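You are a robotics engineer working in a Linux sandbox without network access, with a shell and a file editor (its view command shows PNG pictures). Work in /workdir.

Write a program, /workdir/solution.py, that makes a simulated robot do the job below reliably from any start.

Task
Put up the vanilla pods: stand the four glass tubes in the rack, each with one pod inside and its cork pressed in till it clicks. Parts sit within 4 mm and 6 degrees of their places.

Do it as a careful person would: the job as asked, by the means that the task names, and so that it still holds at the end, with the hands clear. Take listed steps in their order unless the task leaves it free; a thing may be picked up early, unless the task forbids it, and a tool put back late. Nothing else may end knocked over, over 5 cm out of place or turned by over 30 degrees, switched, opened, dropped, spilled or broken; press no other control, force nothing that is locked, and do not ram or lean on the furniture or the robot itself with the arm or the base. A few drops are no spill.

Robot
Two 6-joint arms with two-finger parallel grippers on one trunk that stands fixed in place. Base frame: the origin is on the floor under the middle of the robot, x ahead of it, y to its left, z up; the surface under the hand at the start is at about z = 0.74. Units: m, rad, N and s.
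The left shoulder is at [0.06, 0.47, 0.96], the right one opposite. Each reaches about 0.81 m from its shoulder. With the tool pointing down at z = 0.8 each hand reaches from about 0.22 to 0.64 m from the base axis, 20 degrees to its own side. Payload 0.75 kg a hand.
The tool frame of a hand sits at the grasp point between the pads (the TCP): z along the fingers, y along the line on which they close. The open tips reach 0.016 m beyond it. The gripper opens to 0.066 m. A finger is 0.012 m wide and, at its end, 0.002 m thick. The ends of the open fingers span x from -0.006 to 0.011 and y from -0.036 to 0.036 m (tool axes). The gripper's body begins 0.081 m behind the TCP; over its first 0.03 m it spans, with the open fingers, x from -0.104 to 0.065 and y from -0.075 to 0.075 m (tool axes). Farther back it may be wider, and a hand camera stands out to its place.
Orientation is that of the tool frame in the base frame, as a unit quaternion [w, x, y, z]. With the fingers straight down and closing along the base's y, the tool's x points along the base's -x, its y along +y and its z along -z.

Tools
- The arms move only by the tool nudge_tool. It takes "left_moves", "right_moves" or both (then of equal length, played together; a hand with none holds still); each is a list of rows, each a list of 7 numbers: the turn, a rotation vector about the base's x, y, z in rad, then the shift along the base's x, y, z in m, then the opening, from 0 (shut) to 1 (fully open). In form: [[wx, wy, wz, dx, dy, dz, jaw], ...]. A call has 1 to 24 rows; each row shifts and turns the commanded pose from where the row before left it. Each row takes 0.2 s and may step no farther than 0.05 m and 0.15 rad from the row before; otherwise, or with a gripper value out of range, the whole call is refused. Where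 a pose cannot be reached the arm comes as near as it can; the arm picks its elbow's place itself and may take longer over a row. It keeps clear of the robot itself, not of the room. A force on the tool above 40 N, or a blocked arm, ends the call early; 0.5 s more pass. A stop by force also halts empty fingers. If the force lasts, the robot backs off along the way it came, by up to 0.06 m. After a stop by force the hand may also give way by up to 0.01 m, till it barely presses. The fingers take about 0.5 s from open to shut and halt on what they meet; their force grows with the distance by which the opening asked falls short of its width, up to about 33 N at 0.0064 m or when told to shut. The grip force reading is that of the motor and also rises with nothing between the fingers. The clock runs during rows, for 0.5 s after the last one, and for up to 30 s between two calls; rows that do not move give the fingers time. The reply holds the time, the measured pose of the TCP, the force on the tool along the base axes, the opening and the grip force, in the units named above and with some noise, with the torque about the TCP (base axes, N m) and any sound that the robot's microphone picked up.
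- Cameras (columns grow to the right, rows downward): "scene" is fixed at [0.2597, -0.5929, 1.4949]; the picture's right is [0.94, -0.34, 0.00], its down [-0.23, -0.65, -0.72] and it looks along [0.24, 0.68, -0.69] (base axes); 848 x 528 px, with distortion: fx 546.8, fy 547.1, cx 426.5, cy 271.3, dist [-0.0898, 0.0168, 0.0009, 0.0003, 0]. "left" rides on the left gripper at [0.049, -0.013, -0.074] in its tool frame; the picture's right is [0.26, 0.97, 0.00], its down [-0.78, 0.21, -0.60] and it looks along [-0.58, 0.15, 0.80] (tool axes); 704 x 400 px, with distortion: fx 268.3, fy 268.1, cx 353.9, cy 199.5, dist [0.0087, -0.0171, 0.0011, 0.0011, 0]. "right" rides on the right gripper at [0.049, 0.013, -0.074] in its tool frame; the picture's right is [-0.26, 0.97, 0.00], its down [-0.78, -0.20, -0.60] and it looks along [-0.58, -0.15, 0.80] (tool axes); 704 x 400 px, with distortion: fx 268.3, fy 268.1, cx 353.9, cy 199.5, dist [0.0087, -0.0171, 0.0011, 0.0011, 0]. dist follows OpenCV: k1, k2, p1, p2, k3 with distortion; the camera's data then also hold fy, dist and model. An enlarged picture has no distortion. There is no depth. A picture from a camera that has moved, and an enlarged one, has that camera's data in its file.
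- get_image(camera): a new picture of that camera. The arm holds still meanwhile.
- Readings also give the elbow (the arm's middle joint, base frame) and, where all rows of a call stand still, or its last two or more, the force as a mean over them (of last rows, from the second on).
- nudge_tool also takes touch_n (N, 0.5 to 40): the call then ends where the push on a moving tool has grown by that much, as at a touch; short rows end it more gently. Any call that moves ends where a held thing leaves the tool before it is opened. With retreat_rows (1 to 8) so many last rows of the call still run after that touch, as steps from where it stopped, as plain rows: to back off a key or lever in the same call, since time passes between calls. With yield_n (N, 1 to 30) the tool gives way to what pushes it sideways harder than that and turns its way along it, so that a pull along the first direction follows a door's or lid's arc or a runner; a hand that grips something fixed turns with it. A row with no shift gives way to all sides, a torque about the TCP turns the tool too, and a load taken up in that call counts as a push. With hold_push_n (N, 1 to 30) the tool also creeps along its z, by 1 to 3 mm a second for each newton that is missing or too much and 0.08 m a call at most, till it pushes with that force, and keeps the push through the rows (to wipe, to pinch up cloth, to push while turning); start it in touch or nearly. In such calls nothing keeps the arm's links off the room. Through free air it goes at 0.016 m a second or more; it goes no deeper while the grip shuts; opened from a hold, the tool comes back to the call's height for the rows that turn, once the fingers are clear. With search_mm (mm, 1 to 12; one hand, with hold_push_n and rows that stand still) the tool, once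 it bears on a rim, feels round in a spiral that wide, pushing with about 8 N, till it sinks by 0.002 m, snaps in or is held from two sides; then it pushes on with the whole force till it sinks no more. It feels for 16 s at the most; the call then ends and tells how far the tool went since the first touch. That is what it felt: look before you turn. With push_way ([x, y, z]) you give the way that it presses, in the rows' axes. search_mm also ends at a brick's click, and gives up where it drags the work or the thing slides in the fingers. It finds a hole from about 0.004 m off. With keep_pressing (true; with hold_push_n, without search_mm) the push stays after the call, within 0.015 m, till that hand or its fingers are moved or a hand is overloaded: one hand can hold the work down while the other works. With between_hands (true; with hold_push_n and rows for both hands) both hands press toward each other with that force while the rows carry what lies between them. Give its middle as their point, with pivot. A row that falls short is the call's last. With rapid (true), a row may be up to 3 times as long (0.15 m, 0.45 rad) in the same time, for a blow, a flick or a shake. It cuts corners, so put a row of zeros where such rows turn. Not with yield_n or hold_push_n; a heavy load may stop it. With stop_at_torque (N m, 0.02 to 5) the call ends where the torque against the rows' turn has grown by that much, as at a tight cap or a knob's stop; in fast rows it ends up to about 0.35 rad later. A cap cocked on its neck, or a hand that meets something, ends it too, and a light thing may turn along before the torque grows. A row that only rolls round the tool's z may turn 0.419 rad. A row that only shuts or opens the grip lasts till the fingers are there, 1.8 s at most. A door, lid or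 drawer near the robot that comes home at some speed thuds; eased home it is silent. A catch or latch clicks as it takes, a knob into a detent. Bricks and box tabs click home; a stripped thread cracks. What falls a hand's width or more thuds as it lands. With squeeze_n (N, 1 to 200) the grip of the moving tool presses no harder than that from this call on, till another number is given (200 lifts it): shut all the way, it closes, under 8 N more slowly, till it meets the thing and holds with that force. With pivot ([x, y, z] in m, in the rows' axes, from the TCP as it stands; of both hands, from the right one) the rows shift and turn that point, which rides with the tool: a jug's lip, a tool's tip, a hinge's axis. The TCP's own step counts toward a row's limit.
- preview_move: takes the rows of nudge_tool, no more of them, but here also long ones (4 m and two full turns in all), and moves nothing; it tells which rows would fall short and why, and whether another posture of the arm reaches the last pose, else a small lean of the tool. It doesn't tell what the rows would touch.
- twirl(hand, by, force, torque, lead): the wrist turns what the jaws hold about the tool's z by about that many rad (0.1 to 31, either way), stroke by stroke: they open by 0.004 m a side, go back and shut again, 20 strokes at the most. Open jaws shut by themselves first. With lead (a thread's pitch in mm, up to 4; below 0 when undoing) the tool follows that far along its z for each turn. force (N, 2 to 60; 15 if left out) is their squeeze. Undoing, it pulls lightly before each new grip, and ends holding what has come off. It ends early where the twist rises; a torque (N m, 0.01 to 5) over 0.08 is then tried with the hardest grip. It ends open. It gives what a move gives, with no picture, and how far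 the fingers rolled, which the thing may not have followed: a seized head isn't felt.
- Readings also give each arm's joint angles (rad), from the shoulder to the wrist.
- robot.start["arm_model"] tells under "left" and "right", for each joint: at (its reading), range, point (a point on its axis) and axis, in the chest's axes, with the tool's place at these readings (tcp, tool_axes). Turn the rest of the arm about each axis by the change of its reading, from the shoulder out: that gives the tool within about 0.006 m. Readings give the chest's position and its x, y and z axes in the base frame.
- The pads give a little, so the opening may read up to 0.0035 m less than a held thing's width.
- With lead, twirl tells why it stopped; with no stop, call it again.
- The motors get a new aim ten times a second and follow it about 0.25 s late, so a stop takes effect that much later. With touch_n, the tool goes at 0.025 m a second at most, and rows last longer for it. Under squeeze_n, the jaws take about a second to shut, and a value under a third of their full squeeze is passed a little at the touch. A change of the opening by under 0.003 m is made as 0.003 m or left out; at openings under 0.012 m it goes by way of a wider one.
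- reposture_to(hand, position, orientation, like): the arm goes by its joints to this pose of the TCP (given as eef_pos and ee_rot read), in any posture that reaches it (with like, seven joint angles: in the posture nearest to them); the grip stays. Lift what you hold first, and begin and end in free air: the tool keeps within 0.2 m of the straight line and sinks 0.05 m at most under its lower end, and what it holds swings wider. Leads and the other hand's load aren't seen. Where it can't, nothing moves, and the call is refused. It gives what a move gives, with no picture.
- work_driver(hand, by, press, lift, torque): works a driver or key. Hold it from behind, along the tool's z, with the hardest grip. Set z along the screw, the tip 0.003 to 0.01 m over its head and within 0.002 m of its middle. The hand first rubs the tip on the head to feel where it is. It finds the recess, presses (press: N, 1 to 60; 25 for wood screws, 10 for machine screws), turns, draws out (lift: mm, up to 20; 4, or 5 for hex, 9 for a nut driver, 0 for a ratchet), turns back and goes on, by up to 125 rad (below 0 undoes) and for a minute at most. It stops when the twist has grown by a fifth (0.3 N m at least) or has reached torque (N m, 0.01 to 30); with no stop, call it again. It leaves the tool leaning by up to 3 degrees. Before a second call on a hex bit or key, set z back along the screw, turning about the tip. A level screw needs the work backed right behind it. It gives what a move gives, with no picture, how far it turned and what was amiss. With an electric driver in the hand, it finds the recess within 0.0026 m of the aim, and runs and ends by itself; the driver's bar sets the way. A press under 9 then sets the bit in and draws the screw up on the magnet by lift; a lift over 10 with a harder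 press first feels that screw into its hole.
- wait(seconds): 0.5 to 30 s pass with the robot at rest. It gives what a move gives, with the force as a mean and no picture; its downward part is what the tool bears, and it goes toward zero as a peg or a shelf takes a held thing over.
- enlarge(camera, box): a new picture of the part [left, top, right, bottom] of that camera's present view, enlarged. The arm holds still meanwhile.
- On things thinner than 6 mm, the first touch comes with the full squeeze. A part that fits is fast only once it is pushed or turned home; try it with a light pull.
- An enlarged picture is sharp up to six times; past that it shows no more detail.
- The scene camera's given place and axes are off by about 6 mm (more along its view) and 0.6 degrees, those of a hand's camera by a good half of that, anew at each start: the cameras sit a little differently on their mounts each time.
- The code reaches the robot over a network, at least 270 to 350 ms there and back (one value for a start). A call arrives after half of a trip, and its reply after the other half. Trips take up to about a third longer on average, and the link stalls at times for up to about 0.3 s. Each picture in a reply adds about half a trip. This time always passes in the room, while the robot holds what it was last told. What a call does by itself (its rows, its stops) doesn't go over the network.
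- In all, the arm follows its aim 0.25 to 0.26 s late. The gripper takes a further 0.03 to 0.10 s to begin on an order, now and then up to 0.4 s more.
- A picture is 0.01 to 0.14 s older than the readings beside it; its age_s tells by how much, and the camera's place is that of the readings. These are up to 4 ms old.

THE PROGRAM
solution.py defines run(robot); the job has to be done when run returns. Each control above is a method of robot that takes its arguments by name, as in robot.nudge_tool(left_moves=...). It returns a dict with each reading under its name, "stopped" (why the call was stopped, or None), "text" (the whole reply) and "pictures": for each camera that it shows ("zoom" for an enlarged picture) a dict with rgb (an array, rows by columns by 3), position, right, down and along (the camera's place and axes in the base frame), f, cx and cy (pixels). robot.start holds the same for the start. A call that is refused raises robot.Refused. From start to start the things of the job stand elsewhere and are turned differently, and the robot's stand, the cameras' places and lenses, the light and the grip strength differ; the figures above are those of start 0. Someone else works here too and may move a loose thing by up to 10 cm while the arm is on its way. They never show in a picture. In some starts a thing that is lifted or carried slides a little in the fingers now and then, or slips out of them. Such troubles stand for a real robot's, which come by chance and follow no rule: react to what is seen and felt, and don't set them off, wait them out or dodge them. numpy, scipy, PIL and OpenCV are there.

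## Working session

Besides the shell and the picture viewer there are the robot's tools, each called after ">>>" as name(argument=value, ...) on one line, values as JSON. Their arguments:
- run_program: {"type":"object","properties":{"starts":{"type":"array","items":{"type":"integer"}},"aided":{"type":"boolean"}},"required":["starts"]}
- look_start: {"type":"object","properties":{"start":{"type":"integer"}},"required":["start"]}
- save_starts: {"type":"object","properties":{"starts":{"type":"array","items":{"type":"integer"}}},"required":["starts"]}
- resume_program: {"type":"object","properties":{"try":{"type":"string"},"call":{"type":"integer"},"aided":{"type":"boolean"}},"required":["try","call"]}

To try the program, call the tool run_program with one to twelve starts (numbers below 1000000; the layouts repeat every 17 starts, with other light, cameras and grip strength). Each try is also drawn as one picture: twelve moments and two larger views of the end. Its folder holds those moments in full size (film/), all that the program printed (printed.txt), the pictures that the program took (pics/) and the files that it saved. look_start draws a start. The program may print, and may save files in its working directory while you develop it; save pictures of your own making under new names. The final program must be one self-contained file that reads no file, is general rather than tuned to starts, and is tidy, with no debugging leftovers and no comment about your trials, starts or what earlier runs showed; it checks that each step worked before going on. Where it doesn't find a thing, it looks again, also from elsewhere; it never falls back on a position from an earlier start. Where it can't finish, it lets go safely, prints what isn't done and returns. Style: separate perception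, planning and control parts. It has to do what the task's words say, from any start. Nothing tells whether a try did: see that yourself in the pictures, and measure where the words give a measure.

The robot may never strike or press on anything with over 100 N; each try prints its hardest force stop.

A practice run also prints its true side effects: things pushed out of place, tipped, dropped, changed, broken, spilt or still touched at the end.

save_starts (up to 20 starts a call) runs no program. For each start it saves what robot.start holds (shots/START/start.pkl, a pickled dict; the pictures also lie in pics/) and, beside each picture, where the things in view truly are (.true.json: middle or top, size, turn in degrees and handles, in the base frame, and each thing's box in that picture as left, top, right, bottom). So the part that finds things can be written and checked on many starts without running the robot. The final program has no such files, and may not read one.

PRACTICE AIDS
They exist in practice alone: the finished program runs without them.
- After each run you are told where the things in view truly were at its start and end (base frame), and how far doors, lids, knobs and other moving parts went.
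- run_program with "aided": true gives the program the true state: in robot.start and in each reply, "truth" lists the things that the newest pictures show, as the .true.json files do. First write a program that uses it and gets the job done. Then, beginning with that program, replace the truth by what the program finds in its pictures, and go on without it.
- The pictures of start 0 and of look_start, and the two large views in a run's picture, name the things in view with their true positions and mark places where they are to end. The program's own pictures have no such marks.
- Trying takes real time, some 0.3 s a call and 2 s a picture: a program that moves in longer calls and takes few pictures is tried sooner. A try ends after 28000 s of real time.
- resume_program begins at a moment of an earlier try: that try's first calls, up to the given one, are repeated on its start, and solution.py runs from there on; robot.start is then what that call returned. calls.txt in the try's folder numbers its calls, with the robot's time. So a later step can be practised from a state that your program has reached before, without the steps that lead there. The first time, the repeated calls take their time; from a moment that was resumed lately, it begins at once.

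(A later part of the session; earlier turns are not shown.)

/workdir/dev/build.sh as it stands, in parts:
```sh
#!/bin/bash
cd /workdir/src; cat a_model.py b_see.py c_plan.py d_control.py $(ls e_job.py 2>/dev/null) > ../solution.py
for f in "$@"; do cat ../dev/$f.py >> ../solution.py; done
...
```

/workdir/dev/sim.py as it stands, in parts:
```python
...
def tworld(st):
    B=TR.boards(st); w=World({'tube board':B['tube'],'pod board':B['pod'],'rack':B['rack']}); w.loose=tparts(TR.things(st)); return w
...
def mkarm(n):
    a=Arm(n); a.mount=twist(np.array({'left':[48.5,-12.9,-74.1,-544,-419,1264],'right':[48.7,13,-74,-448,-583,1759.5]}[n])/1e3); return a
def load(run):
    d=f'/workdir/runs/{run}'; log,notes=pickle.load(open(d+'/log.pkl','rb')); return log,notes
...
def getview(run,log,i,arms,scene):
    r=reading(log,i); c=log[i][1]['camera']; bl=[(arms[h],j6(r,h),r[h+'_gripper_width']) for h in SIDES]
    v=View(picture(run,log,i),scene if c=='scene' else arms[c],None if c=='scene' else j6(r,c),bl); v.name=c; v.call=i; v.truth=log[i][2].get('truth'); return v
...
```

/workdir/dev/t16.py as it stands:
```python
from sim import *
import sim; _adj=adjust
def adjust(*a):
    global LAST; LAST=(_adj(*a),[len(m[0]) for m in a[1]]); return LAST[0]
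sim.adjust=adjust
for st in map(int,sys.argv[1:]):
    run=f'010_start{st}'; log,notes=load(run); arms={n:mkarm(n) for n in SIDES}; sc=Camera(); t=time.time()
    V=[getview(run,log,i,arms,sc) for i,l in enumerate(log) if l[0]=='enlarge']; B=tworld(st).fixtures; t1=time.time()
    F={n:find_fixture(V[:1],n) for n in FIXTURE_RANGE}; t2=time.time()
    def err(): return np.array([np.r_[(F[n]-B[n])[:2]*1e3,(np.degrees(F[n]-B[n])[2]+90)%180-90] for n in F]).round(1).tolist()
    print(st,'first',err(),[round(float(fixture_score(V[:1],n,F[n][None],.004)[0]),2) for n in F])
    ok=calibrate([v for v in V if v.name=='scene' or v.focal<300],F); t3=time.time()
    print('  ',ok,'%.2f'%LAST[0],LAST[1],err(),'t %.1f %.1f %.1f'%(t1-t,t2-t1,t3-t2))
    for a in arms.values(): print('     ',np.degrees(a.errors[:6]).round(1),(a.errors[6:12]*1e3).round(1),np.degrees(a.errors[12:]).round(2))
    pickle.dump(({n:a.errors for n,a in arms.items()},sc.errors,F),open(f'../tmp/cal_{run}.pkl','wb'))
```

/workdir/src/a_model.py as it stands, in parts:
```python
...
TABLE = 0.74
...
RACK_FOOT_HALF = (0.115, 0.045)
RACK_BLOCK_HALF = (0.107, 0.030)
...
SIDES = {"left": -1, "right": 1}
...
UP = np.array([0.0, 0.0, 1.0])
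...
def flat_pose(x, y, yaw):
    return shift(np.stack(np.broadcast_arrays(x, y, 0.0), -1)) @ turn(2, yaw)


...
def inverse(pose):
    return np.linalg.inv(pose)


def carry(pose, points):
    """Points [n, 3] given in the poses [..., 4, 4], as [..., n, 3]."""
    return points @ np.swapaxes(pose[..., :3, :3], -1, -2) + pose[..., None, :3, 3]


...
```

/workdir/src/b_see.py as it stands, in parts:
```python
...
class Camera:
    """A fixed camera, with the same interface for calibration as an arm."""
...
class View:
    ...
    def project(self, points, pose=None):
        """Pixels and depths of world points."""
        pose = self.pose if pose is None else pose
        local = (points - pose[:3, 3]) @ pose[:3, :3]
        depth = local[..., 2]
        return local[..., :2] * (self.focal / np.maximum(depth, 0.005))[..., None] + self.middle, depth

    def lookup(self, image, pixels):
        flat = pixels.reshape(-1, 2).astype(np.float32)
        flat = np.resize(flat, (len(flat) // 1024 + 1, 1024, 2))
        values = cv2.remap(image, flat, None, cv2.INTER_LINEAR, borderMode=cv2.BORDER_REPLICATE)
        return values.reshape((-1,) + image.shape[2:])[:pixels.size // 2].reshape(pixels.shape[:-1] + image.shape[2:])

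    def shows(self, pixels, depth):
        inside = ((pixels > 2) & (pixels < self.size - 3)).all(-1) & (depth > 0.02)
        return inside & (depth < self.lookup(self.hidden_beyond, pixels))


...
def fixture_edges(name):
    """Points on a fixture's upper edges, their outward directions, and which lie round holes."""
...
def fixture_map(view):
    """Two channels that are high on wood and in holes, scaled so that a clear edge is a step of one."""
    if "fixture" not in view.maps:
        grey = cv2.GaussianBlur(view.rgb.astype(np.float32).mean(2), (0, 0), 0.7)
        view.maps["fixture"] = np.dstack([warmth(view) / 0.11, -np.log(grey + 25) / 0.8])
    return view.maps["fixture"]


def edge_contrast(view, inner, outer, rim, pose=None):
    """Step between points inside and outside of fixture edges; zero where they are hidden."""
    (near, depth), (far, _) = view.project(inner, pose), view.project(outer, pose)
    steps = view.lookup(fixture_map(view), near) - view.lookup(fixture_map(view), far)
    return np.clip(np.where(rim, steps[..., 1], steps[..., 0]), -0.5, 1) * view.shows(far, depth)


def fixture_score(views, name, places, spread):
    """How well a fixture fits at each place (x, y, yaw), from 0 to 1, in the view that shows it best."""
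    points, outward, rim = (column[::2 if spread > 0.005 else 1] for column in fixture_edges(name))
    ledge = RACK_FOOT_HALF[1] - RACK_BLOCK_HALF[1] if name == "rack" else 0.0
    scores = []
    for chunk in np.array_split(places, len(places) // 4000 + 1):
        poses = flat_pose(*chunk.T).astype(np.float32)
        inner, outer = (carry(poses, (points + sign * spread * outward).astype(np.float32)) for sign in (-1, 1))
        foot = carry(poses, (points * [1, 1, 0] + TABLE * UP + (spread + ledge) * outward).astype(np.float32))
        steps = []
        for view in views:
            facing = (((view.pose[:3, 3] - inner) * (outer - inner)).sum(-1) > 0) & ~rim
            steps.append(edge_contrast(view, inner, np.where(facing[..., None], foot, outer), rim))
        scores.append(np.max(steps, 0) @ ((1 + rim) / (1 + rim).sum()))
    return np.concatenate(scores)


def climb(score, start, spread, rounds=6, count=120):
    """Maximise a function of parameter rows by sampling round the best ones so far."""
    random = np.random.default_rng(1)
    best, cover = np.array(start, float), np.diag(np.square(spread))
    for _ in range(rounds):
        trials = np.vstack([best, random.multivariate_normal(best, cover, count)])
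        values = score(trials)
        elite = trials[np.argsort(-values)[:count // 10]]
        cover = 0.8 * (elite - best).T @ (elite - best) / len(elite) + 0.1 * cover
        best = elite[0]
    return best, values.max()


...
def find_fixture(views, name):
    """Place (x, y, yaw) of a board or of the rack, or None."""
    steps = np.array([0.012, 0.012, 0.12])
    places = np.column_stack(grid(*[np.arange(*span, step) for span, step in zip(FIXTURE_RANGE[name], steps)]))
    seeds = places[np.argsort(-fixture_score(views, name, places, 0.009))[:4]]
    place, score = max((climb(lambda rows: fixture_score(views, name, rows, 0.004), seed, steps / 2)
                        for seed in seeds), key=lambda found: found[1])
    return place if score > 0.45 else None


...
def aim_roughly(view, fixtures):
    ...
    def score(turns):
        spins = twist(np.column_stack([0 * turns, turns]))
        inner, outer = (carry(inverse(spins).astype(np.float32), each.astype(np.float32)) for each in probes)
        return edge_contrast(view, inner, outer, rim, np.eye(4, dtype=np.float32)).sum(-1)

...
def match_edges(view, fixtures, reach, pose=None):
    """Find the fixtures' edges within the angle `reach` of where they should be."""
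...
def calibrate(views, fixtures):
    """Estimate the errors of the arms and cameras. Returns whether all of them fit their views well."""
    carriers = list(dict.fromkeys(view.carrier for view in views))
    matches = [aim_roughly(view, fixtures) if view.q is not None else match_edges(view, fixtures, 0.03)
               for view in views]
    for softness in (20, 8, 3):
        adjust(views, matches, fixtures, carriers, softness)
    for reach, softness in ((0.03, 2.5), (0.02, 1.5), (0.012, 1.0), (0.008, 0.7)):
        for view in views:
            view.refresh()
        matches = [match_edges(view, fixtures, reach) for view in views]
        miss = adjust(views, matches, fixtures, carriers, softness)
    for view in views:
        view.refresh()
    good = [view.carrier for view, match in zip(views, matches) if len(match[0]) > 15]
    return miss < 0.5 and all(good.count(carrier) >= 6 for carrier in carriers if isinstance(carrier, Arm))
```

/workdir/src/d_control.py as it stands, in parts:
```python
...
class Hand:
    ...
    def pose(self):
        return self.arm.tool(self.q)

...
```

```bash
cd /workdir/src; python - <<'E'
s=open('b_see.py').read()
a=s.index('def edge_contrast'); b=s.index('def climb')
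s=s[:a]+'''def edge_contrast(view, inner, outer, rim, pose=None):
    """Step between points inside and outside of fixture edges, and whether the view shows them."""
    (near, depth), (far, _) = view.project(inner, pose), view.project(outer, pose)
    steps = view.lookup(fixture_map(view), near) - view.lookup(fixture_map(view), far)
    shown = view.shows(far, depth)
    return np.clip(np.where(rim, steps[..., 1], steps[..., 0]), -0.5, 1) * shown, shown


def fixture_score(views, name, places, spread):
    """How well a fixture fits the views at each place (x, y, yaw), from 0 to 1."""
    points, outward, rim = (column[::2] for column in fixture_edges(name))
    ledge = RACK_FOOT_HALF[1] - RACK_BLOCK_HALF[1] if name == "rack" else 0.0
    foot = points * [1, 1, 0] + TABLE * UP + (spread + ledge) * outward
    scores = []
    for chunk in np.array_split(places, len(places) // 4000 + 1):
        poses = flat_pose(*chunk.T)
        inner, outer, below = (carry(poses, each) for each in (points - spread * outward, points + spread * outward, foot))
        total, count = 0, 0
        for view in views:
            facing = (((view.pose[:3, 3] - inner) * (outer - inner)).sum(-1) > 0) & ~rim
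            steps, shown = edge_contrast(view, inner, np.where(facing[..., None], below, outer), rim)
            total, count = total + steps, count + shown
        scores.append(total / np.maximum(count, 1) @ ((1 + rim) / (1 + rim).sum()))
    return np.concatenate(scores)


'''+s[b:]
s=s.replace("np.eye(4, dtype=np.float32)).sum(-1)","np.eye(4))[0].sum(-1)")
s=s.replace("(carry(inverse(spins).astype(np.float32), each.astype(np.float32)) for each in probes)","(carry(inverse(spins), each) for each in probes)")
s=s.replace('''        matches = [match_edges(view, fixtures, reach) for view in views]
''','''        if reach == 0.02:
            for name, place in fixtures.items():
                place[:] = climb(lambda rows: fixture_score(views, name, rows, 0.005), place, [0.01, 0.01, 0.02], 4)[0]
        matches = [match_edges(view, fixtures, reach) for view in views]
''')
s=s.replace("return place if score > 0.45 else None","return place if score > 0.4 else None")
open('b_see.py','w').write(s)
E
cd ../dev; python t16.py 0 2 4 7 8 9 11 12 14 1004 | grep -v "^      " | sed 's/\[[0-9, ]*\] \[\[/[[/'
cat >> sim.py <<'E'
def calibrated(run,cal=None):
    log,notes=load(run); arms={n:mkarm(n) for n in SIDES}; sc=Camera()
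    ae,sc.errors,F=pickle.load(open(f'/workdir/tmp/cal_{cal or run}.pkl','rb'))
    for n in arms: arms[n].errors=ae[n]
    st=int(run.split('start')[1]); w=tworld(st)
    A=np.array([w.fixtures[n][:2] for n in F]); B=np.array([F[n][:2] for n in F]); a=A-A.mean(0); b=B-B.mean(0)
    yaw=np.arctan2((a[:,0]*b[:,1]-a[:,1]*b[:,0]).sum(),(a*b).sum()); G=flat_pose(*B.mean(0),yaw)@flat_pose(*-A.mean(0),0)
    for p in w.loose: p.pose=G@p.pose
    w.fixtures=F; w.G=G
    return log,arms,sc,w
def crop(v,c,half,n=140,img=None):
    uv,d=v.project(np.array([c])); k=half*v.focal/d[0]/(n/2); M=np.array([[k,0,uv[0,0]-k*n/2],[0,k,uv[0,1]-k*n/2]])
    return cv2.warpAffine(v.rgb if img is None else img,M,(n,n),flags=cv2.INTER_CUBIC|cv2.WARP_INVERSE_MAP),M
def tiles(ims,cols,name='a'):
    ims=list(ims)+[ims[0]*0]*(-len(ims)%cols); cv2.imwrite(f'/workdir/tmp/{name}.png',np.vstack([np.hstack(ims[i:i+cols]) for i in range(0,len(ims),cols)])[...,::-1])
E
cat > t18.py <<'E'
from sim import *
ims=[]
for st in (0,2,7,8,12,14,1004):
    run=f'010_start{st}'; log,arms,sc,w=calibrated(run)
    V=[getview(run,log,i,arms,sc) for i,l in enumerate(log) if l[0]=='enlarge']
    for p in [p for p in w.loose if p.kind=='cork'][:4]:
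        c=p.pose[:3,3]; ok=[v for v in V if v.shows(*v.project(c[None]))[0]]; ok.sort(key=lambda v:-v.focal/v.project(c[None])[1][0])
        s=[v for v in ok if v.name=='scene'][0]; h=([v for v in ok if v.name!='scene']+[s])[0]
        ims+=[crop(s,c,.03)[0],crop(h,c,.03)[0]]
        I=np.log(cv2.GaussianBlur(h.rgb.astype(np.float32),(0,0),.8)+8); red=I[...,0]-2*I[...,1]+I[...,2]; r=crop(h,c,.03,img=red)[0]
        ims.append(np.repeat(np.clip(128+(r-np.median(r))*600,0,255).astype(np.uint8)[...,None],3,2))
tiles(ims,12)
E
python t18.py
```

```text
0 first [[7.7, 4.2, 0.8], [8.4, -3.5, 0.4], [8.5, -3.4, -0.3]] [0.57, 0.97, 0.92]
   True 0.25 [[0.9, -0.6, -0.1], [-0.1, -0.2, -0.4], [0.5, -0.7, -0.0]] t 0.7 1.0 5.5
2 first [[19.8, -4.9, -1.5], [13.0, 0.6, -0.1], [17.2, 3.0, 0.5]] [0.7, 0.76, 0.96]
   True 0.24 [[0.7, -2.3, -0.1], [-0.8, 2.9, 0.1], [-0.4, -2.1, 0.1]] t 0.6 0.8 4.7
4 first [[-5.3, 16.0, 0.2], [-4.7, 9.4, -0.6], [-4.5, 8.1, -0.3]] [0.8, 0.96, 0.99]
   True 0.25 [[-2.1, 2.7, 0.3], [1.9, 2.6, 0.4], [0.1, 2.3, 0.4]] t 0.6 0.8 4.4
7 first [[16.8, -1.8, 0.5], [17.0, -4.6, 0.7], [14.6, -2.2, 0.0]] [0.91, 0.94, 0.93]
   True 0.24 [[6.1, -7.5, -0.4], [0.6, -7.5, -0.3], [2.8, -7.2, -0.2]] t 0.5 0.8 4.7
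8 first [[-11.4, -11.9, 0.9], [-10.6, -8.2, -0.4], [-10.5, -13.5, -0.0]] [0.7, 0.96, 0.9]
   True 0.25 [[6.8, 2.4, 0.3], [8.9, 2.4, -0.1], [7.0, 2.6, 0.3]] t 0.6 0.9 5.0
9 first [[-16.0, 7.2, 1.2], [-13.1, 7.1, 0.1], [-12.9, 3.5, 0.8]] [0.84, 1.0, 0.94]
   True 0.25 [[-2.6, -3.0, -0.1], [-4.2, -2.6, -0.3], [-3.3, -2.4, 0.1]] t 0.5 0.9 4.9
11 first [[5.0, 10.4, 0.3], [9.0, 3.3, 0.2], [5.6, 5.6, -0.3]] [0.94, 1.0, 1.0]
   True 0.25 [[-2.6, 0.8, 0.3], [0.2, 0.5, 0.3], [-1.2, 1.0, 0.2]] t 0.6 0.9 4.5
12 first [[9.7, -10.1, -0.2], [4.9, -14.7, -1.4], [6.4, -13.0, 0.5]] [1.0, 1.0, 1.0]
   True 0.25 [[-0.3, -3.3, -0.1], [-1.3, -3.2, -0.3], [-0.8, -3.7, 0.0]] t 0.5 0.8 4.3
14 first [[25.8, -36.7, 0.3], [18.4, -15.6, -1.2], [23.4, -19.6, -2.1]] [0.78, 1.0, 0.94]
   True 0.24 [[-0.6, -16.1, 0.2], [2.9, 1.7, 0.4], [1.0, 1.8, -0.2]] t 0.5 0.8 4.5
1004 first [[2.1, 2.3, 0.1], [-0.5, -0.2, 0.3], [-1.8, 2.5, -0.7]] [1.0, 0.93, 0.96]
   True 0.24 [[-0.7, 0.8, 0.2], [0.2, 1.1, 0.0], [-0.8, 1.4, 0.4]] t 0.5 0.9 5.8
```

View /workdir/tmp/a.png

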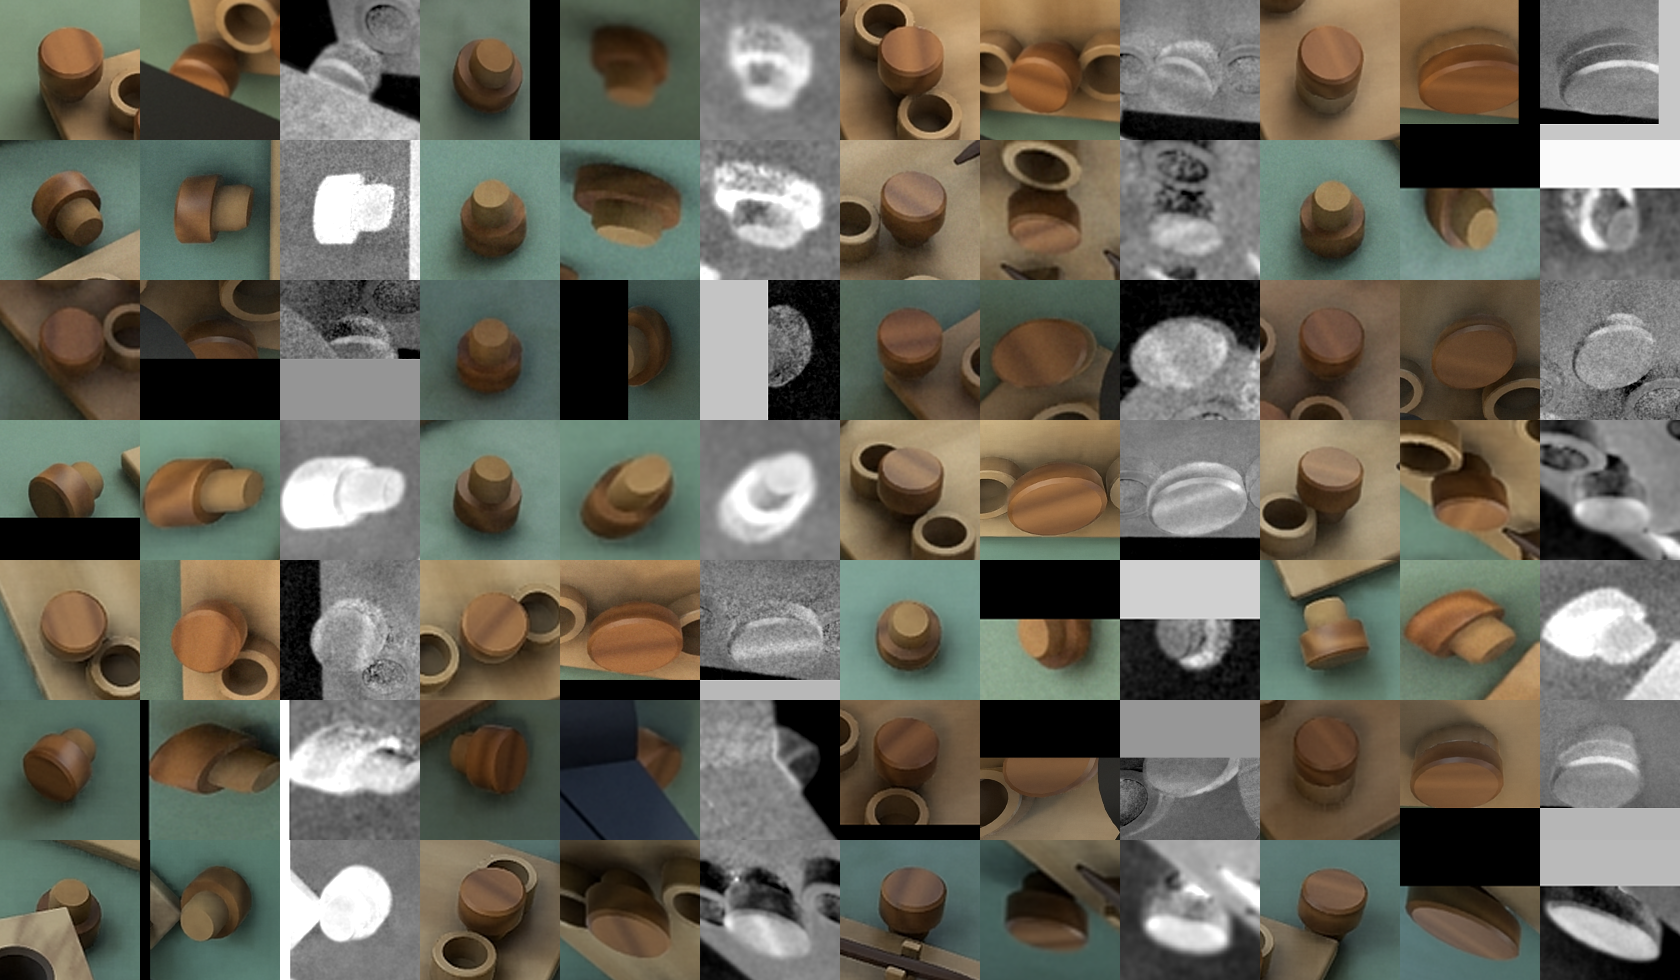

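```bash
cd /workdir; ls; ls src dev; wc -l src/*; cat src/a_model.py
```

```text
dev
pics
runs
shots
solution.py
src
start0
tmp
dev:
ba.py
build.sh
calib.py
design.py
exp1.py
exp2.py
exp3.py
exp4.py
kin.py
rec.py
sim.py
t1.py
t10.py
t11.py
t12.py
t13.py
t14.py
t15.py
t16.py
t17.py
t18.py
t2.py
t3.py
t4.py
t5.py
t6.py
t7.py
t8.py
t9.py
truth.py
util.py
x1.py
x2.py

src:
a_model.py
b_see.py
c_plan.py
d_control.py
  219 src/a_model.py
  268 src/b_see.py
  304 src/c_plan.py
  174 src/d_control.py
  965 total
"""Put up the vanilla pods: tubes into the rack, a pod into each tube, a cork on top.

The program has five parts: models (shapes and kinematics), perception (pictures
to poses), planning (poses to paths), control (paths to robot calls) and the job.
All poses are 4 x 4 matrices in one world frame, whose plane z = TABLE is the
table top. The z axis of a part points the way that is up once it is in place.
"""
import itertools
from dataclasses import dataclass, field

import cv2
import numpy as np
from scipy.spatial.transform import Rotation

# =============================================================================
# Models: dimensions, frames, kinematics
# =============================================================================

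TABLE = 0.74
BOARD_TOP = TABLE + 0.008
RACK_TOP = TABLE + 0.058
BOARD_HALF = {"tube board": (0.110, 0.125), "pod board": (0.125, 0.110)}
RACK_FOOT_HALF = (0.115, 0.045)
RACK_BLOCK_HALF = (0.107, 0.030)
HOLES = (np.arange(4) - 1.5) * 0.052
HOLE_RADIUS = 0.0148
LENGTH = {"tube": 0.165, "pod": 0.136, "cork": 0.026}
RADIUS = {"tube": 0.012, "pod": 0.004, "cork": 0.014}
LABEL = (0.0435, 0.0615)
PLUG_RADIUS = 0.009
MOUTH = BOARD_TOP + LENGTH["tube"]
SEAT = {"tube": BOARD_TOP + LENGTH["tube"] / 2,
        "pod": BOARD_TOP + 0.002 + LENGTH["pod"] / 2,
        "cork": MOUTH}

SIDES = {"left": -1, "right": 1}
UPPER_ARM, FOREARM, HAND_LENGTH = np.hypot(0.3, 0.06), 0.3, 0.1995
ELBOW_BEND = np.arctan2(0.06, 0.3)
# Used joint ranges: they keep off the stops, the stretched elbow and the straight wrist.
JOINT_LOW = np.array([-1.9, -1.6, 0.48, -2.98, 0.30, -2.98])
JOINT_HIGH = np.array([1.9, 1.16, 2.90, 2.98, 2.05, 2.98])
FULL_OPENING = 0.066
PAD_X = 0.003
UP = np.array([0.0, 0.0, 1.0])


def unit(v):
    return v / np.maximum(np.linalg.norm(v, axis=-1, keepdims=True), 1e-12)


def turn(axis, angle):
    """Poses that turn by the angles about the coordinate axis 0, 1 or 2."""
    angle = np.asarray(angle, float)
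    pose = np.tile(np.eye(4), angle.shape + (1, 1))
    i, j = (axis + 1) % 3, (axis + 2) % 3
    pose[..., i, i] = pose[..., j, j] = np.cos(angle)
    pose[..., j, i] = np.sin(angle)
    pose[..., i, j] = -np.sin(angle)
    return pose


def shift(vector):
    vector = np.asarray(vector, float)
    pose = np.tile(np.eye(4), vector.shape[:-1] + (1, 1))
    pose[..., :3, 3] = vector
    return pose


def twist(values):
    """Poses from rows of a shift and a rotation vector."""
    values = np.asarray(values, float)
    pose = shift(values[..., :3])
    pose[..., :3, :3] = Rotation.from_rotvec(values[..., 3:]).as_matrix()
    return pose


def flat_pose(x, y, yaw):
    return shift(np.stack(np.broadcast_arrays(x, y, 0.0), -1)) @ turn(2, yaw)


def axis_pose(origin, axis):
    """Poses with the given z axis and a level y axis."""
    axis = unit(np.asarray(axis, float))
    return (shift(origin) @ turn(2, np.arctan2(axis[..., 1], axis[..., 0]))
            @ turn(1, np.arccos(np.clip(axis[..., 2], -1, 1))))


def inverse(pose):
    return np.linalg.inv(pose)


def carry(pose, points):
    """Points [n, 3] given in the poses [..., 4, 4], as [..., n, 3]."""
    return points @ np.swapaxes(pose[..., :3, :3], -1, -2) + pose[..., None, :3, 3]


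def turn_between(a, b):
    """Rotation vector, in world axes, that takes pose a to pose b."""
    return Rotation.from_matrix(b[..., :3, :3] @ np.swapaxes(a[..., :3, :3], -1, -2)).as_rotvec()


def distance(a, b):
    return float(np.linalg.norm(a[:3, 3] - b[:3, 3]))


def grid(*axes):
    """All combinations of the values, as one column per argument."""
    return [column.ravel() for column in np.meshgrid(*axes, indexing="ij")]


def box_points(xs, ys, zs):
    return np.stack(grid(xs, ys, zs), -1)


def finger_slice(side, opening, z):
    """Corners of a finger's cross-section at the height z of the tool frame."""
    levels = [-0.078, -0.06, -0.05, -0.04, 0.016]
    low = np.interp(z, levels, [-0.028, -0.028, -0.028, -0.025, -0.002])
    high = np.interp(z, levels, [0.022, 0.025, 0.026, 0.022, 0.008])
    thick = np.interp(z, levels, [0.026, 0.027, 0.026, 0.023, 0.002])
    return box_points([low, (low + high) / 2, high], side * (opening / 2 + np.array([0, thick])), [z])


def hand_pieces(opening):
    """The hand as point sets in the tool frame: fingers, rail, both cameras, motor."""
    levels = [0.016, 0.008, 0.0, -0.01, -0.024, -0.04, -0.052, -0.078]
    fingers = [np.vstack([finger_slice(side, opening, z) for z in levels]) for side in (-1, 1)]
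    return fingers + [
        box_points([-0.03, 0.0, 0.026], np.linspace(-0.078, 0.078, 9), [-0.078, -0.108]),
        box_points([0.035, 0.05, 0.066], [-0.024, 0.0, 0.024], [-0.076, -0.1]),
        box_points([-0.05, -0.075, -0.1, -0.122], [-0.024, 0.0, 0.024], [-0.096, -0.12, -0.145]),
        box_points([-0.032, 0.0, 0.03], [-0.025, 0.025], [-0.12, -0.15, -0.18])]


class Arm:
    """Kinematics of one arm. Joint angles are as read; poses are corrected by `errors`."""

    ERROR_SPREAD = [0.01] * 3 + [0.04] * 3 + [0.004] * 3 + [0.003] * 3 + [0.006] * 3

    def __init__(self, name):
        self.name, self.side = name, SIDES[name]
        self.shoulder = np.array([0.06, -0.47 * self.side, 0.96])
        self.errors = np.zeros(15)  # joint offsets, shift of the base, twist of the camera
        self.mount = np.eye(4)      # nominal pose of the camera in the tool frame

    def links(self, q):
        """Nominal poses of the elbow, the wrist and the tool."""
        upper = shift(self.shoulder) @ turn(2, self.side * q[..., 0]) @ turn(1, q[..., 1] + ELBOW_BEND)
        elbow = upper @ shift(UPPER_ARM * UP) @ turn(1, q[..., 2] - ELBOW_BEND)
        wrist = elbow @ shift(FOREARM * UP) @ turn(2, self.side * q[..., 3])
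        tool = wrist @ turn(1, q[..., 4]) @ turn(2, self.side * q[..., 5]) @ shift(HAND_LENGTH * UP)
        return elbow, wrist, tool

    def nominal(self, q):
        return self.links(q)[2]

    def tool(self, q):
        return shift(self.errors[6:9]) @ self.nominal(q + self.errors[:6])

    def camera_in_tool(self):
        return self.mount @ twist(self.errors[9:])

    def corrected(self, reported, q):
        """True pose of the hand's camera, from the reported one."""
        return self.tool(q) @ inverse(self.nominal(q)) @ reported @ twist(self.errors[9:])

    def pieces(self, q, opening):
        """The arm as convex point sets in the world."""
        tool, bones = self.tool(q), self.bones(q)
        fingers = hand_pieces(opening)
        hand = [finger[6 * k:6 * k + 12] for finger in fingers[:2] for k in range(7)] + fingers[2:]
        ball = 0.045 * unit(box_points(*[(-1, 0, 1)] * 3))
        joints = [a + share * (b - a) for a, b in zip(bones, bones[1:]) for share in (0, 0.33, 0.67, 1)]
        return ([carry(tool, piece) for piece in hand]
                + [np.vstack([a + ball, b + ball]) for a, b in zip(joints, joints[1:])])

    def solve(self, pose):
        """Joint angles for tool poses; those out of reach come out beyond the joint ranges."""
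        wrist = pose[..., :3, 3] - HAND_LENGTH * pose[..., :3, 2] - self.shoulder - self.errors[6:9]
        cosine = ((wrist ** 2).sum(-1) - UPPER_ARM ** 2 - FOREARM ** 2) / (2 * UPPER_ARM * FOREARM)
        bend = np.arccos(np.clip(cosine, -1, 1))
        yaw = np.arctan2(wrist[..., 1], wrist[..., 0])
        pitch = (np.arctan2(np.hypot(wrist[..., 0], wrist[..., 1]), wrist[..., 2])
                 - np.arctan2(FOREARM * np.sin(bend), UPPER_ARM + FOREARM * np.cos(bend)))
        rest = turn(1, -pitch - bend) @ turn(2, -yaw) @ pose
        return np.stack([self.side * yaw, pitch - ELBOW_BEND, bend + ELBOW_BEND,
                         self.side * np.arctan2(rest[..., 1, 2], rest[..., 0, 2]),
                         np.arccos(np.clip(rest[..., 2, 2], -1, 1)),
                         self.side * np.arctan2(rest[..., 2, 1], -rest[..., 2, 0])], -1) - self.errors[:6]

    def bones(self, q):
        """Shoulder, elbow and wrist points [..., 3, 3]."""
        elbow, wrist, _ = self.links(q + self.errors[:6])
        shoulder = np.broadcast_to(self.shoulder, elbow.shape[:-2] + (3,))
        return np.stack([shoulder, elbow[..., :3, 3], wrist[..., :3, 3]], -2) + self.errors[6:9]


def joint_margin(q):
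    return np.minimum(q - JOINT_LOW, JOINT_HIGH - q).min(-1)


@dataclass(eq=False)
class Part:
    """A tube, pod or cork. The pose is in the world, or in the tool frame while it is held."""
    kind: str
    pose: np.ndarray
    score: float = 0.0


@dataclass
class World:
    """What is known of the table."""
    fixtures: dict = field(default_factory=dict)  # boards and rack: name -> (x, y, yaw)
    loose: list = field(default_factory=list)
    filled: list = field(default_factory=lambda: [set() for _ in HOLES])  # kinds in each hole

    def seat(self, kind, hole):
        """Pose of a part that is in place."""
        return flat_pose(*self.fixtures["rack"]) @ shift([HOLES[hole], 0, SEAT[kind]])
```

```bash
cd /workdir; cat src/b_see.py
```

```text
# =============================================================================
# Perception: views, calibration, finding and fitting things
# =============================================================================

class Camera:
    """A fixed camera, with the same interface for calibration as an arm."""

    ERROR_SPREAD = [0.006, 0.006, 0.01] + [0.01] * 3

    def __init__(self):
        self.errors = np.zeros(6)

    def corrected(self, reported, q):
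        return reported @ twist(self.errors)


def reported_pose(picture):
    pose = shift(picture["position"])
    axes = np.array([picture["right"], picture["down"], picture["along"]], float).T
    pose[:3, :3] = Rotation.from_matrix(axes).as_matrix()
    return pose


class View:
    """A picture without distortion, its carrier (an arm or the fixed camera) and what hides things."""

    def __init__(self, picture, carrier, q=None, blockers=()):
        self.rgb = np.ascontiguousarray(picture["rgb"])
        self.focal, self.middle = picture["f"], np.array([picture["cx"], picture["cy"]])
        self.reported, self.carrier, self.q = reported_pose(picture), carrier, q
        self.size = np.array(self.rgb.shape[1::-1])
        self.blockers = blockers
        self.maps = {}
        self.refresh()

    def refresh(self):
        """Take over the carrier's calibration and draw how far off the robot is in each pixel."""
        self.pose = self.carrier.corrected(self.reported, self.q)
        self.hidden_beyond = np.full(self.rgb.shape[:2], 9.0, np.float32)
        drawn = [self.project(piece) for arm, q, opening in self.blockers for piece in arm.pieces(q, opening)]
        for pixels, depth in sorted(drawn, key=lambda entry: -entry[1].mean()):
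            ahead = depth > 0.012
            if ahead.sum() > 2:
                hull = cv2.convexHull(np.clip(pixels[ahead], -9999, 9999).astype(np.int32))
                cv2.fillConvexPoly(self.hidden_beyond, hull, float(depth[ahead].mean()))
                cv2.polylines(self.hidden_beyond, [hull], True, float(depth[ahead].mean()), 7)

    def project(self, points, pose=None):
        """Pixels and depths of world points."""
        pose = self.pose if pose is None else pose
        local = (points - pose[:3, 3]) @ pose[:3, :3]
        depth = local[..., 2]
        return local[..., :2] * (self.focal / np.maximum(depth, 0.005))[..., None] + self.middle, depth

    def lookup(self, image, pixels):
        flat = pixels.reshape(-1, 2).astype(np.float32)
        flat = np.resize(flat, (len(flat) // 1024 + 1, 1024, 2))
        values = cv2.remap(image, flat, None, cv2.INTER_LINEAR, borderMode=cv2.BORDER_REPLICATE)
        return values.reshape((-1,) + image.shape[2:])[:pixels.size // 2].reshape(pixels.shape[:-1] + image.shape[2:])

    def shows(self, pixels, depth):
        inside = ((pixels > 2) & (pixels < self.size - 3)).all(-1) & (depth > 0.02)
        return inside & (depth < self.lookup(self.hidden_beyond, pixels))


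def rectangle_edges(half, z, count):
    """Points along a rectangle and the outward direction at each."""
    along = np.linspace(-0.9, 0.9, count)
    points, outward = [], []
    for axis, sign in itertools.product((0, 1), (-1, 1)):
        side = np.zeros((count, 3))
        side[:, axis], side[:, 1 - axis], side[:, 2] = sign * half[axis], along * half[1 - axis], z
        points.append(side)
        outward.append(np.tile(sign * np.eye(3)[axis], (count, 1)))
    return np.vstack(points), np.vstack(outward)


def circle(count):
    angles = np.arange(count) * 2 * np.pi / count
    return np.stack([np.cos(angles), np.sin(angles), 0 * angles], -1)


def fixture_edges(name):
    """Points on a fixture's upper edges, their outward directions, and which lie round holes."""
    if name != "rack":
        points, outward = rectangle_edges(BOARD_HALF[name], BOARD_TOP, 14)
        return points, outward, np.zeros(len(points), bool)
    points, outward = rectangle_edges(RACK_BLOCK_HALF, RACK_TOP, 8)
    rims = [HOLE_RADIUS * circle(12) + [x, 0, RACK_TOP] for x in HOLES]
    return (np.vstack([points] + rims), np.vstack([outward] + [circle(12)] * len(HOLES)),
            np.arange(len(points) + 12 * len(HOLES)) >= len(points))


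def warmth(view):
    """Red against green: wood stands out from the table whatever the light."""
    rgb = cv2.GaussianBlur(view.rgb.astype(np.float32), (0, 0), 0.7)
    return (rgb[..., 0] - rgb[..., 1]) / (rgb[..., 0] + rgb[..., 1] + 20)


def fixture_map(view):
    """Two channels that are high on wood and in holes, scaled so that a clear edge is a step of one."""
    if "fixture" not in view.maps:
        grey = cv2.GaussianBlur(view.rgb.astype(np.float32).mean(2), (0, 0), 0.7)
        view.maps["fixture"] = np.dstack([warmth(view) / 0.11, -np.log(grey + 25) / 0.8])
    return view.maps["fixture"]


def edge_contrast(view, inner, outer, rim, pose=None):
    """Step between points inside and outside of fixture edges, and whether the view shows them."""
    (near, depth), (far, _) = view.project(inner, pose), view.project(outer, pose)
    steps = view.lookup(fixture_map(view), near) - view.lookup(fixture_map(view), far)
    shown = view.shows(far, depth)
    return np.clip(np.where(rim, steps[..., 1], steps[..., 0]), -0.5, 1) * shown, shown


def fixture_score(views, name, places, spread):
    """How well a fixture fits the views at each place (x, y, yaw), from 0 to 1."""
    points, outward, rim = (column[::2] for column in fixture_edges(name))
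    ledge = RACK_FOOT_HALF[1] - RACK_BLOCK_HALF[1] if name == "rack" else 0.0
    foot = points * [1, 1, 0] + TABLE * UP + (spread + ledge) * outward
    scores = []
    for chunk in np.array_split(places, len(places) // 4000 + 1):
        poses = flat_pose(*chunk.T)
        inner, outer, below = (carry(poses, each) for each in (points - spread * outward, points + spread * outward, foot))
        total, count = 0, 0
        for view in views:
            facing = (((view.pose[:3, 3] - inner) * (outer - inner)).sum(-1) > 0) & ~rim
            steps, shown = edge_contrast(view, inner, np.where(facing[..., None], below, outer), rim)
            total, count = total + steps, count + shown
        scores.append(total / np.maximum(count, 1) @ ((1 + rim) / (1 + rim).sum()))
    return np.concatenate(scores)


def climb(score, start, spread, rounds=6, count=120):
    """Maximise a function of parameter rows by sampling round the best ones so far."""
    random = np.random.default_rng(1)
    best, cover = np.array(start, float), np.diag(np.square(spread))
    for _ in range(rounds):
        trials = np.vstack([best, random.multivariate_normal(best, cover, count)])
        values = score(trials)
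        elite = trials[np.argsort(-values)[:count // 10]]
        cover = 0.8 * (elite - best).T @ (elite - best) / len(elite) + 0.1 * cover
        best = elite[0]
    return best, values.max()


FIXTURE_RANGE = {  # x, y, yaw
    "tube board": ((0.44, 0.70), (0.18, 0.58), (-0.45, 0.45)),
    "pod board": ((0.44, 0.70), (-0.38, 0.02), (-0.45, 0.45)),
    "rack": ((0.27, 0.73), (-0.22, 0.36), (-np.pi / 2, np.pi / 2))}


def find_fixture(views, name):
    """Place (x, y, yaw) of a board or of the rack, or None."""
    steps = np.array([0.012, 0.012, 0.12])
    places = np.column_stack(grid(*[np.arange(*span, step) for span, step in zip(FIXTURE_RANGE[name], steps)]))
    seeds = places[np.argsort(-fixture_score(views, name, places, 0.009))[:4]]
    place, score = max((climb(lambda rows: fixture_score(views, name, rows, 0.004), seed, steps / 2)
                        for seed in seeds), key=lambda found: found[1])
    return place if score > 0.4 else None


def placed_edges(fixtures):
    """Edge points, outward directions and rim flags of all fixtures, in the world."""
    columns = []
    for name, place in fixtures.items():
        points, outward, rim = fixture_edges(name)
        pose = flat_pose(*place)
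        columns.append((carry(pose, points), outward @ pose[:3, :3].T, rim))
    return [np.concatenate(column) for column in zip(*columns)]


def aim_roughly(view, fixtures):
    """Match the fixtures' edges by turning the camera only. Returns edge indices, pixels and normals."""
    points, outward, rim = placed_edges(fixtures)
    spread = np.minimum(0.022 * np.linalg.norm(points - view.pose[:3, 3], axis=1), 0.009)[:, None] * outward
    probes = [carry(inverse(view.pose), points + sign * spread) for sign in (-1, 1)]

    def score(turns):
        spins = twist(np.column_stack([0 * turns, turns]))
        inner, outer = (carry(inverse(spins), each) for each in probes)
        return edge_contrast(view, inner, outer, rim, np.eye(4))[0].sum(-1)

    span = np.radians(np.arange(-9, 9.1, 1.2))
    turns = np.column_stack(grid(span, span, span[1::3]))
    best, _ = climb(score, turns[score(turns).argmax()], np.radians([0.7, 0.7, 1.5]), 3)
    return match_edges(view, fixtures, 0.02, view.pose @ twist(np.r_[0, 0, 0, best]))


def match_edges(view, fixtures, reach, pose=None):
    """Find the fixtures' edges within the angle `reach` of where they should be."""
    pose = view.pose if pose is None else pose
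    points, outward, rim = placed_edges(fixtures)
    pixels, depth = view.project(points, pose)
    along = unit(view.project(points + 1e-4 * np.cross(outward, UP), pose)[0] - pixels)
    normals = along[:, ::-1] * [1, -1]
    normals *= np.sign(((view.project(points + 1e-4 * outward, pose)[0] - pixels) * normals).sum(1))[:, None]
    width = max(1.0, view.focal * 0.0008 / np.linalg.norm(points.mean(0) - pose[:3, 3]))
    span = max(2.0, reach * view.focal * min(1.0, 0.35 / np.linalg.norm(points.mean(0) - pose[:3, 3])))
    offsets = np.arange(-int(4 * span / width) - 4, int(4 * span / width) + 5) * width / 4
    probes = pixels[:, None] + normals[:, None] * offsets[:, None]
    values = view.lookup(fixture_map(view), probes)
    colours = view.lookup(view.rgb.astype(np.float32), probes)
    profile = np.where(rim[:, None], -colours.mean(-1), colours[..., 0] - colours[..., 1])
    fall = cv2.blur(profile[:, :-8] - profile[:, 8:], (3, 1))
    peak = fall.argmax(1)
    rows = np.arange(len(points))
    step = (values[rows, peak] - values[rows, peak + 8])[rows, rim.astype(int)]
    found = probes[rows, peak + 4]
    faces_away = ((pose[:3, 3] - points) * outward).sum(1) < 0
    good = (view.shows(found, depth) & (rim | faces_away) & (step > 0.35)
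            & (peak > 0) & (peak < fall.shape[1] - 1))
    return np.flatnonzero(good), found[good], normals[good]


def adjust(views, matches, fixtures, carriers, softness):
    """Bundle adjustment of the fixtures' places and the carriers' errors; returns the median miss in pixels."""
    blocks = [carrier.errors for carrier in carriers] + list(fixtures.values())
    priors = np.concatenate([carrier.ERROR_SPREAD for carrier in carriers] + [[0.02, 0.02, 0.1]] * len(fixtures))
    slots = [(values, k) for values in blocks for k in range(len(values))]
    errors = sum(len(carrier.errors) for carrier in carriers)

    def misses(view, match, points):
        indices, pixels, normals = match
        seen = view.project(points[indices], view.carrier.corrected(view.reported, view.q))[0]
        return ((seen - pixels) * normals).sum(1) / max(1.0, view.focal / 1000)

    for _ in range(2):
        points = placed_edges(fixtures)[0]
        now = [misses(view, match, points) for view, match in zip(views, matches)]
        slopes = np.zeros((sum(map(len, now)), len(slots)))
        for column, (values, k) in enumerate(slots):
            values[k] += 1e-5
            moved = points if column < errors else placed_edges(fixtures)[0]
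            slopes[:, column] = 1e5 * np.concatenate([
                misses(view, match, moved) - before if column >= errors or values is view.carrier.errors
                else 0 * before for view, match, before in zip(views, matches, now)])
            values[k] -= 1e-5
        miss = np.concatenate(now)
        weighted = slopes.T / (1 + (miss / softness) ** 2) / max(1.0, softness ** 2)
        pull = np.array([values[k] for values, k in slots]) * (np.arange(len(slots)) < errors) / priors ** 2
        change = np.linalg.solve(weighted @ slopes + np.diag(priors ** -2.0), -weighted @ miss - pull)
        for (values, k), amount in zip(slots, change):
            values[k] += amount
    return float(np.median(np.abs(miss))) if len(miss) else np.inf


def calibrate(views, fixtures):
    """Estimate the errors of the arms and cameras. Returns whether all of them fit their views well."""
    carriers = list(dict.fromkeys(view.carrier for view in views))
    matches = [aim_roughly(view, fixtures) if view.q is not None else match_edges(view, fixtures, 0.03)
               for view in views]
    for softness in (20, 8, 3):
        adjust(views, matches, fixtures, carriers, softness)
    for reach, softness in ((0.03, 2.5), (0.02, 1.5), (0.012, 1.0), (0.008, 0.7)):
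        for view in views:
            view.refresh()
        if reach == 0.02:
            for name, place in fixtures.items():
                place[:] = climb(lambda rows: fixture_score(views, name, rows, 0.005), place, [0.01, 0.01, 0.02], 4)[0]
        matches = [match_edges(view, fixtures, reach) for view in views]
        miss = adjust(views, matches, fixtures, carriers, softness)
    for view in views:
        view.refresh()
    good = [view.carrier for view, match in zip(views, matches) if len(match[0]) > 15]
    return miss < 0.5 and all(good.count(carrier) >= 6 for carrier in carriers if isinstance(carrier, Arm))
```

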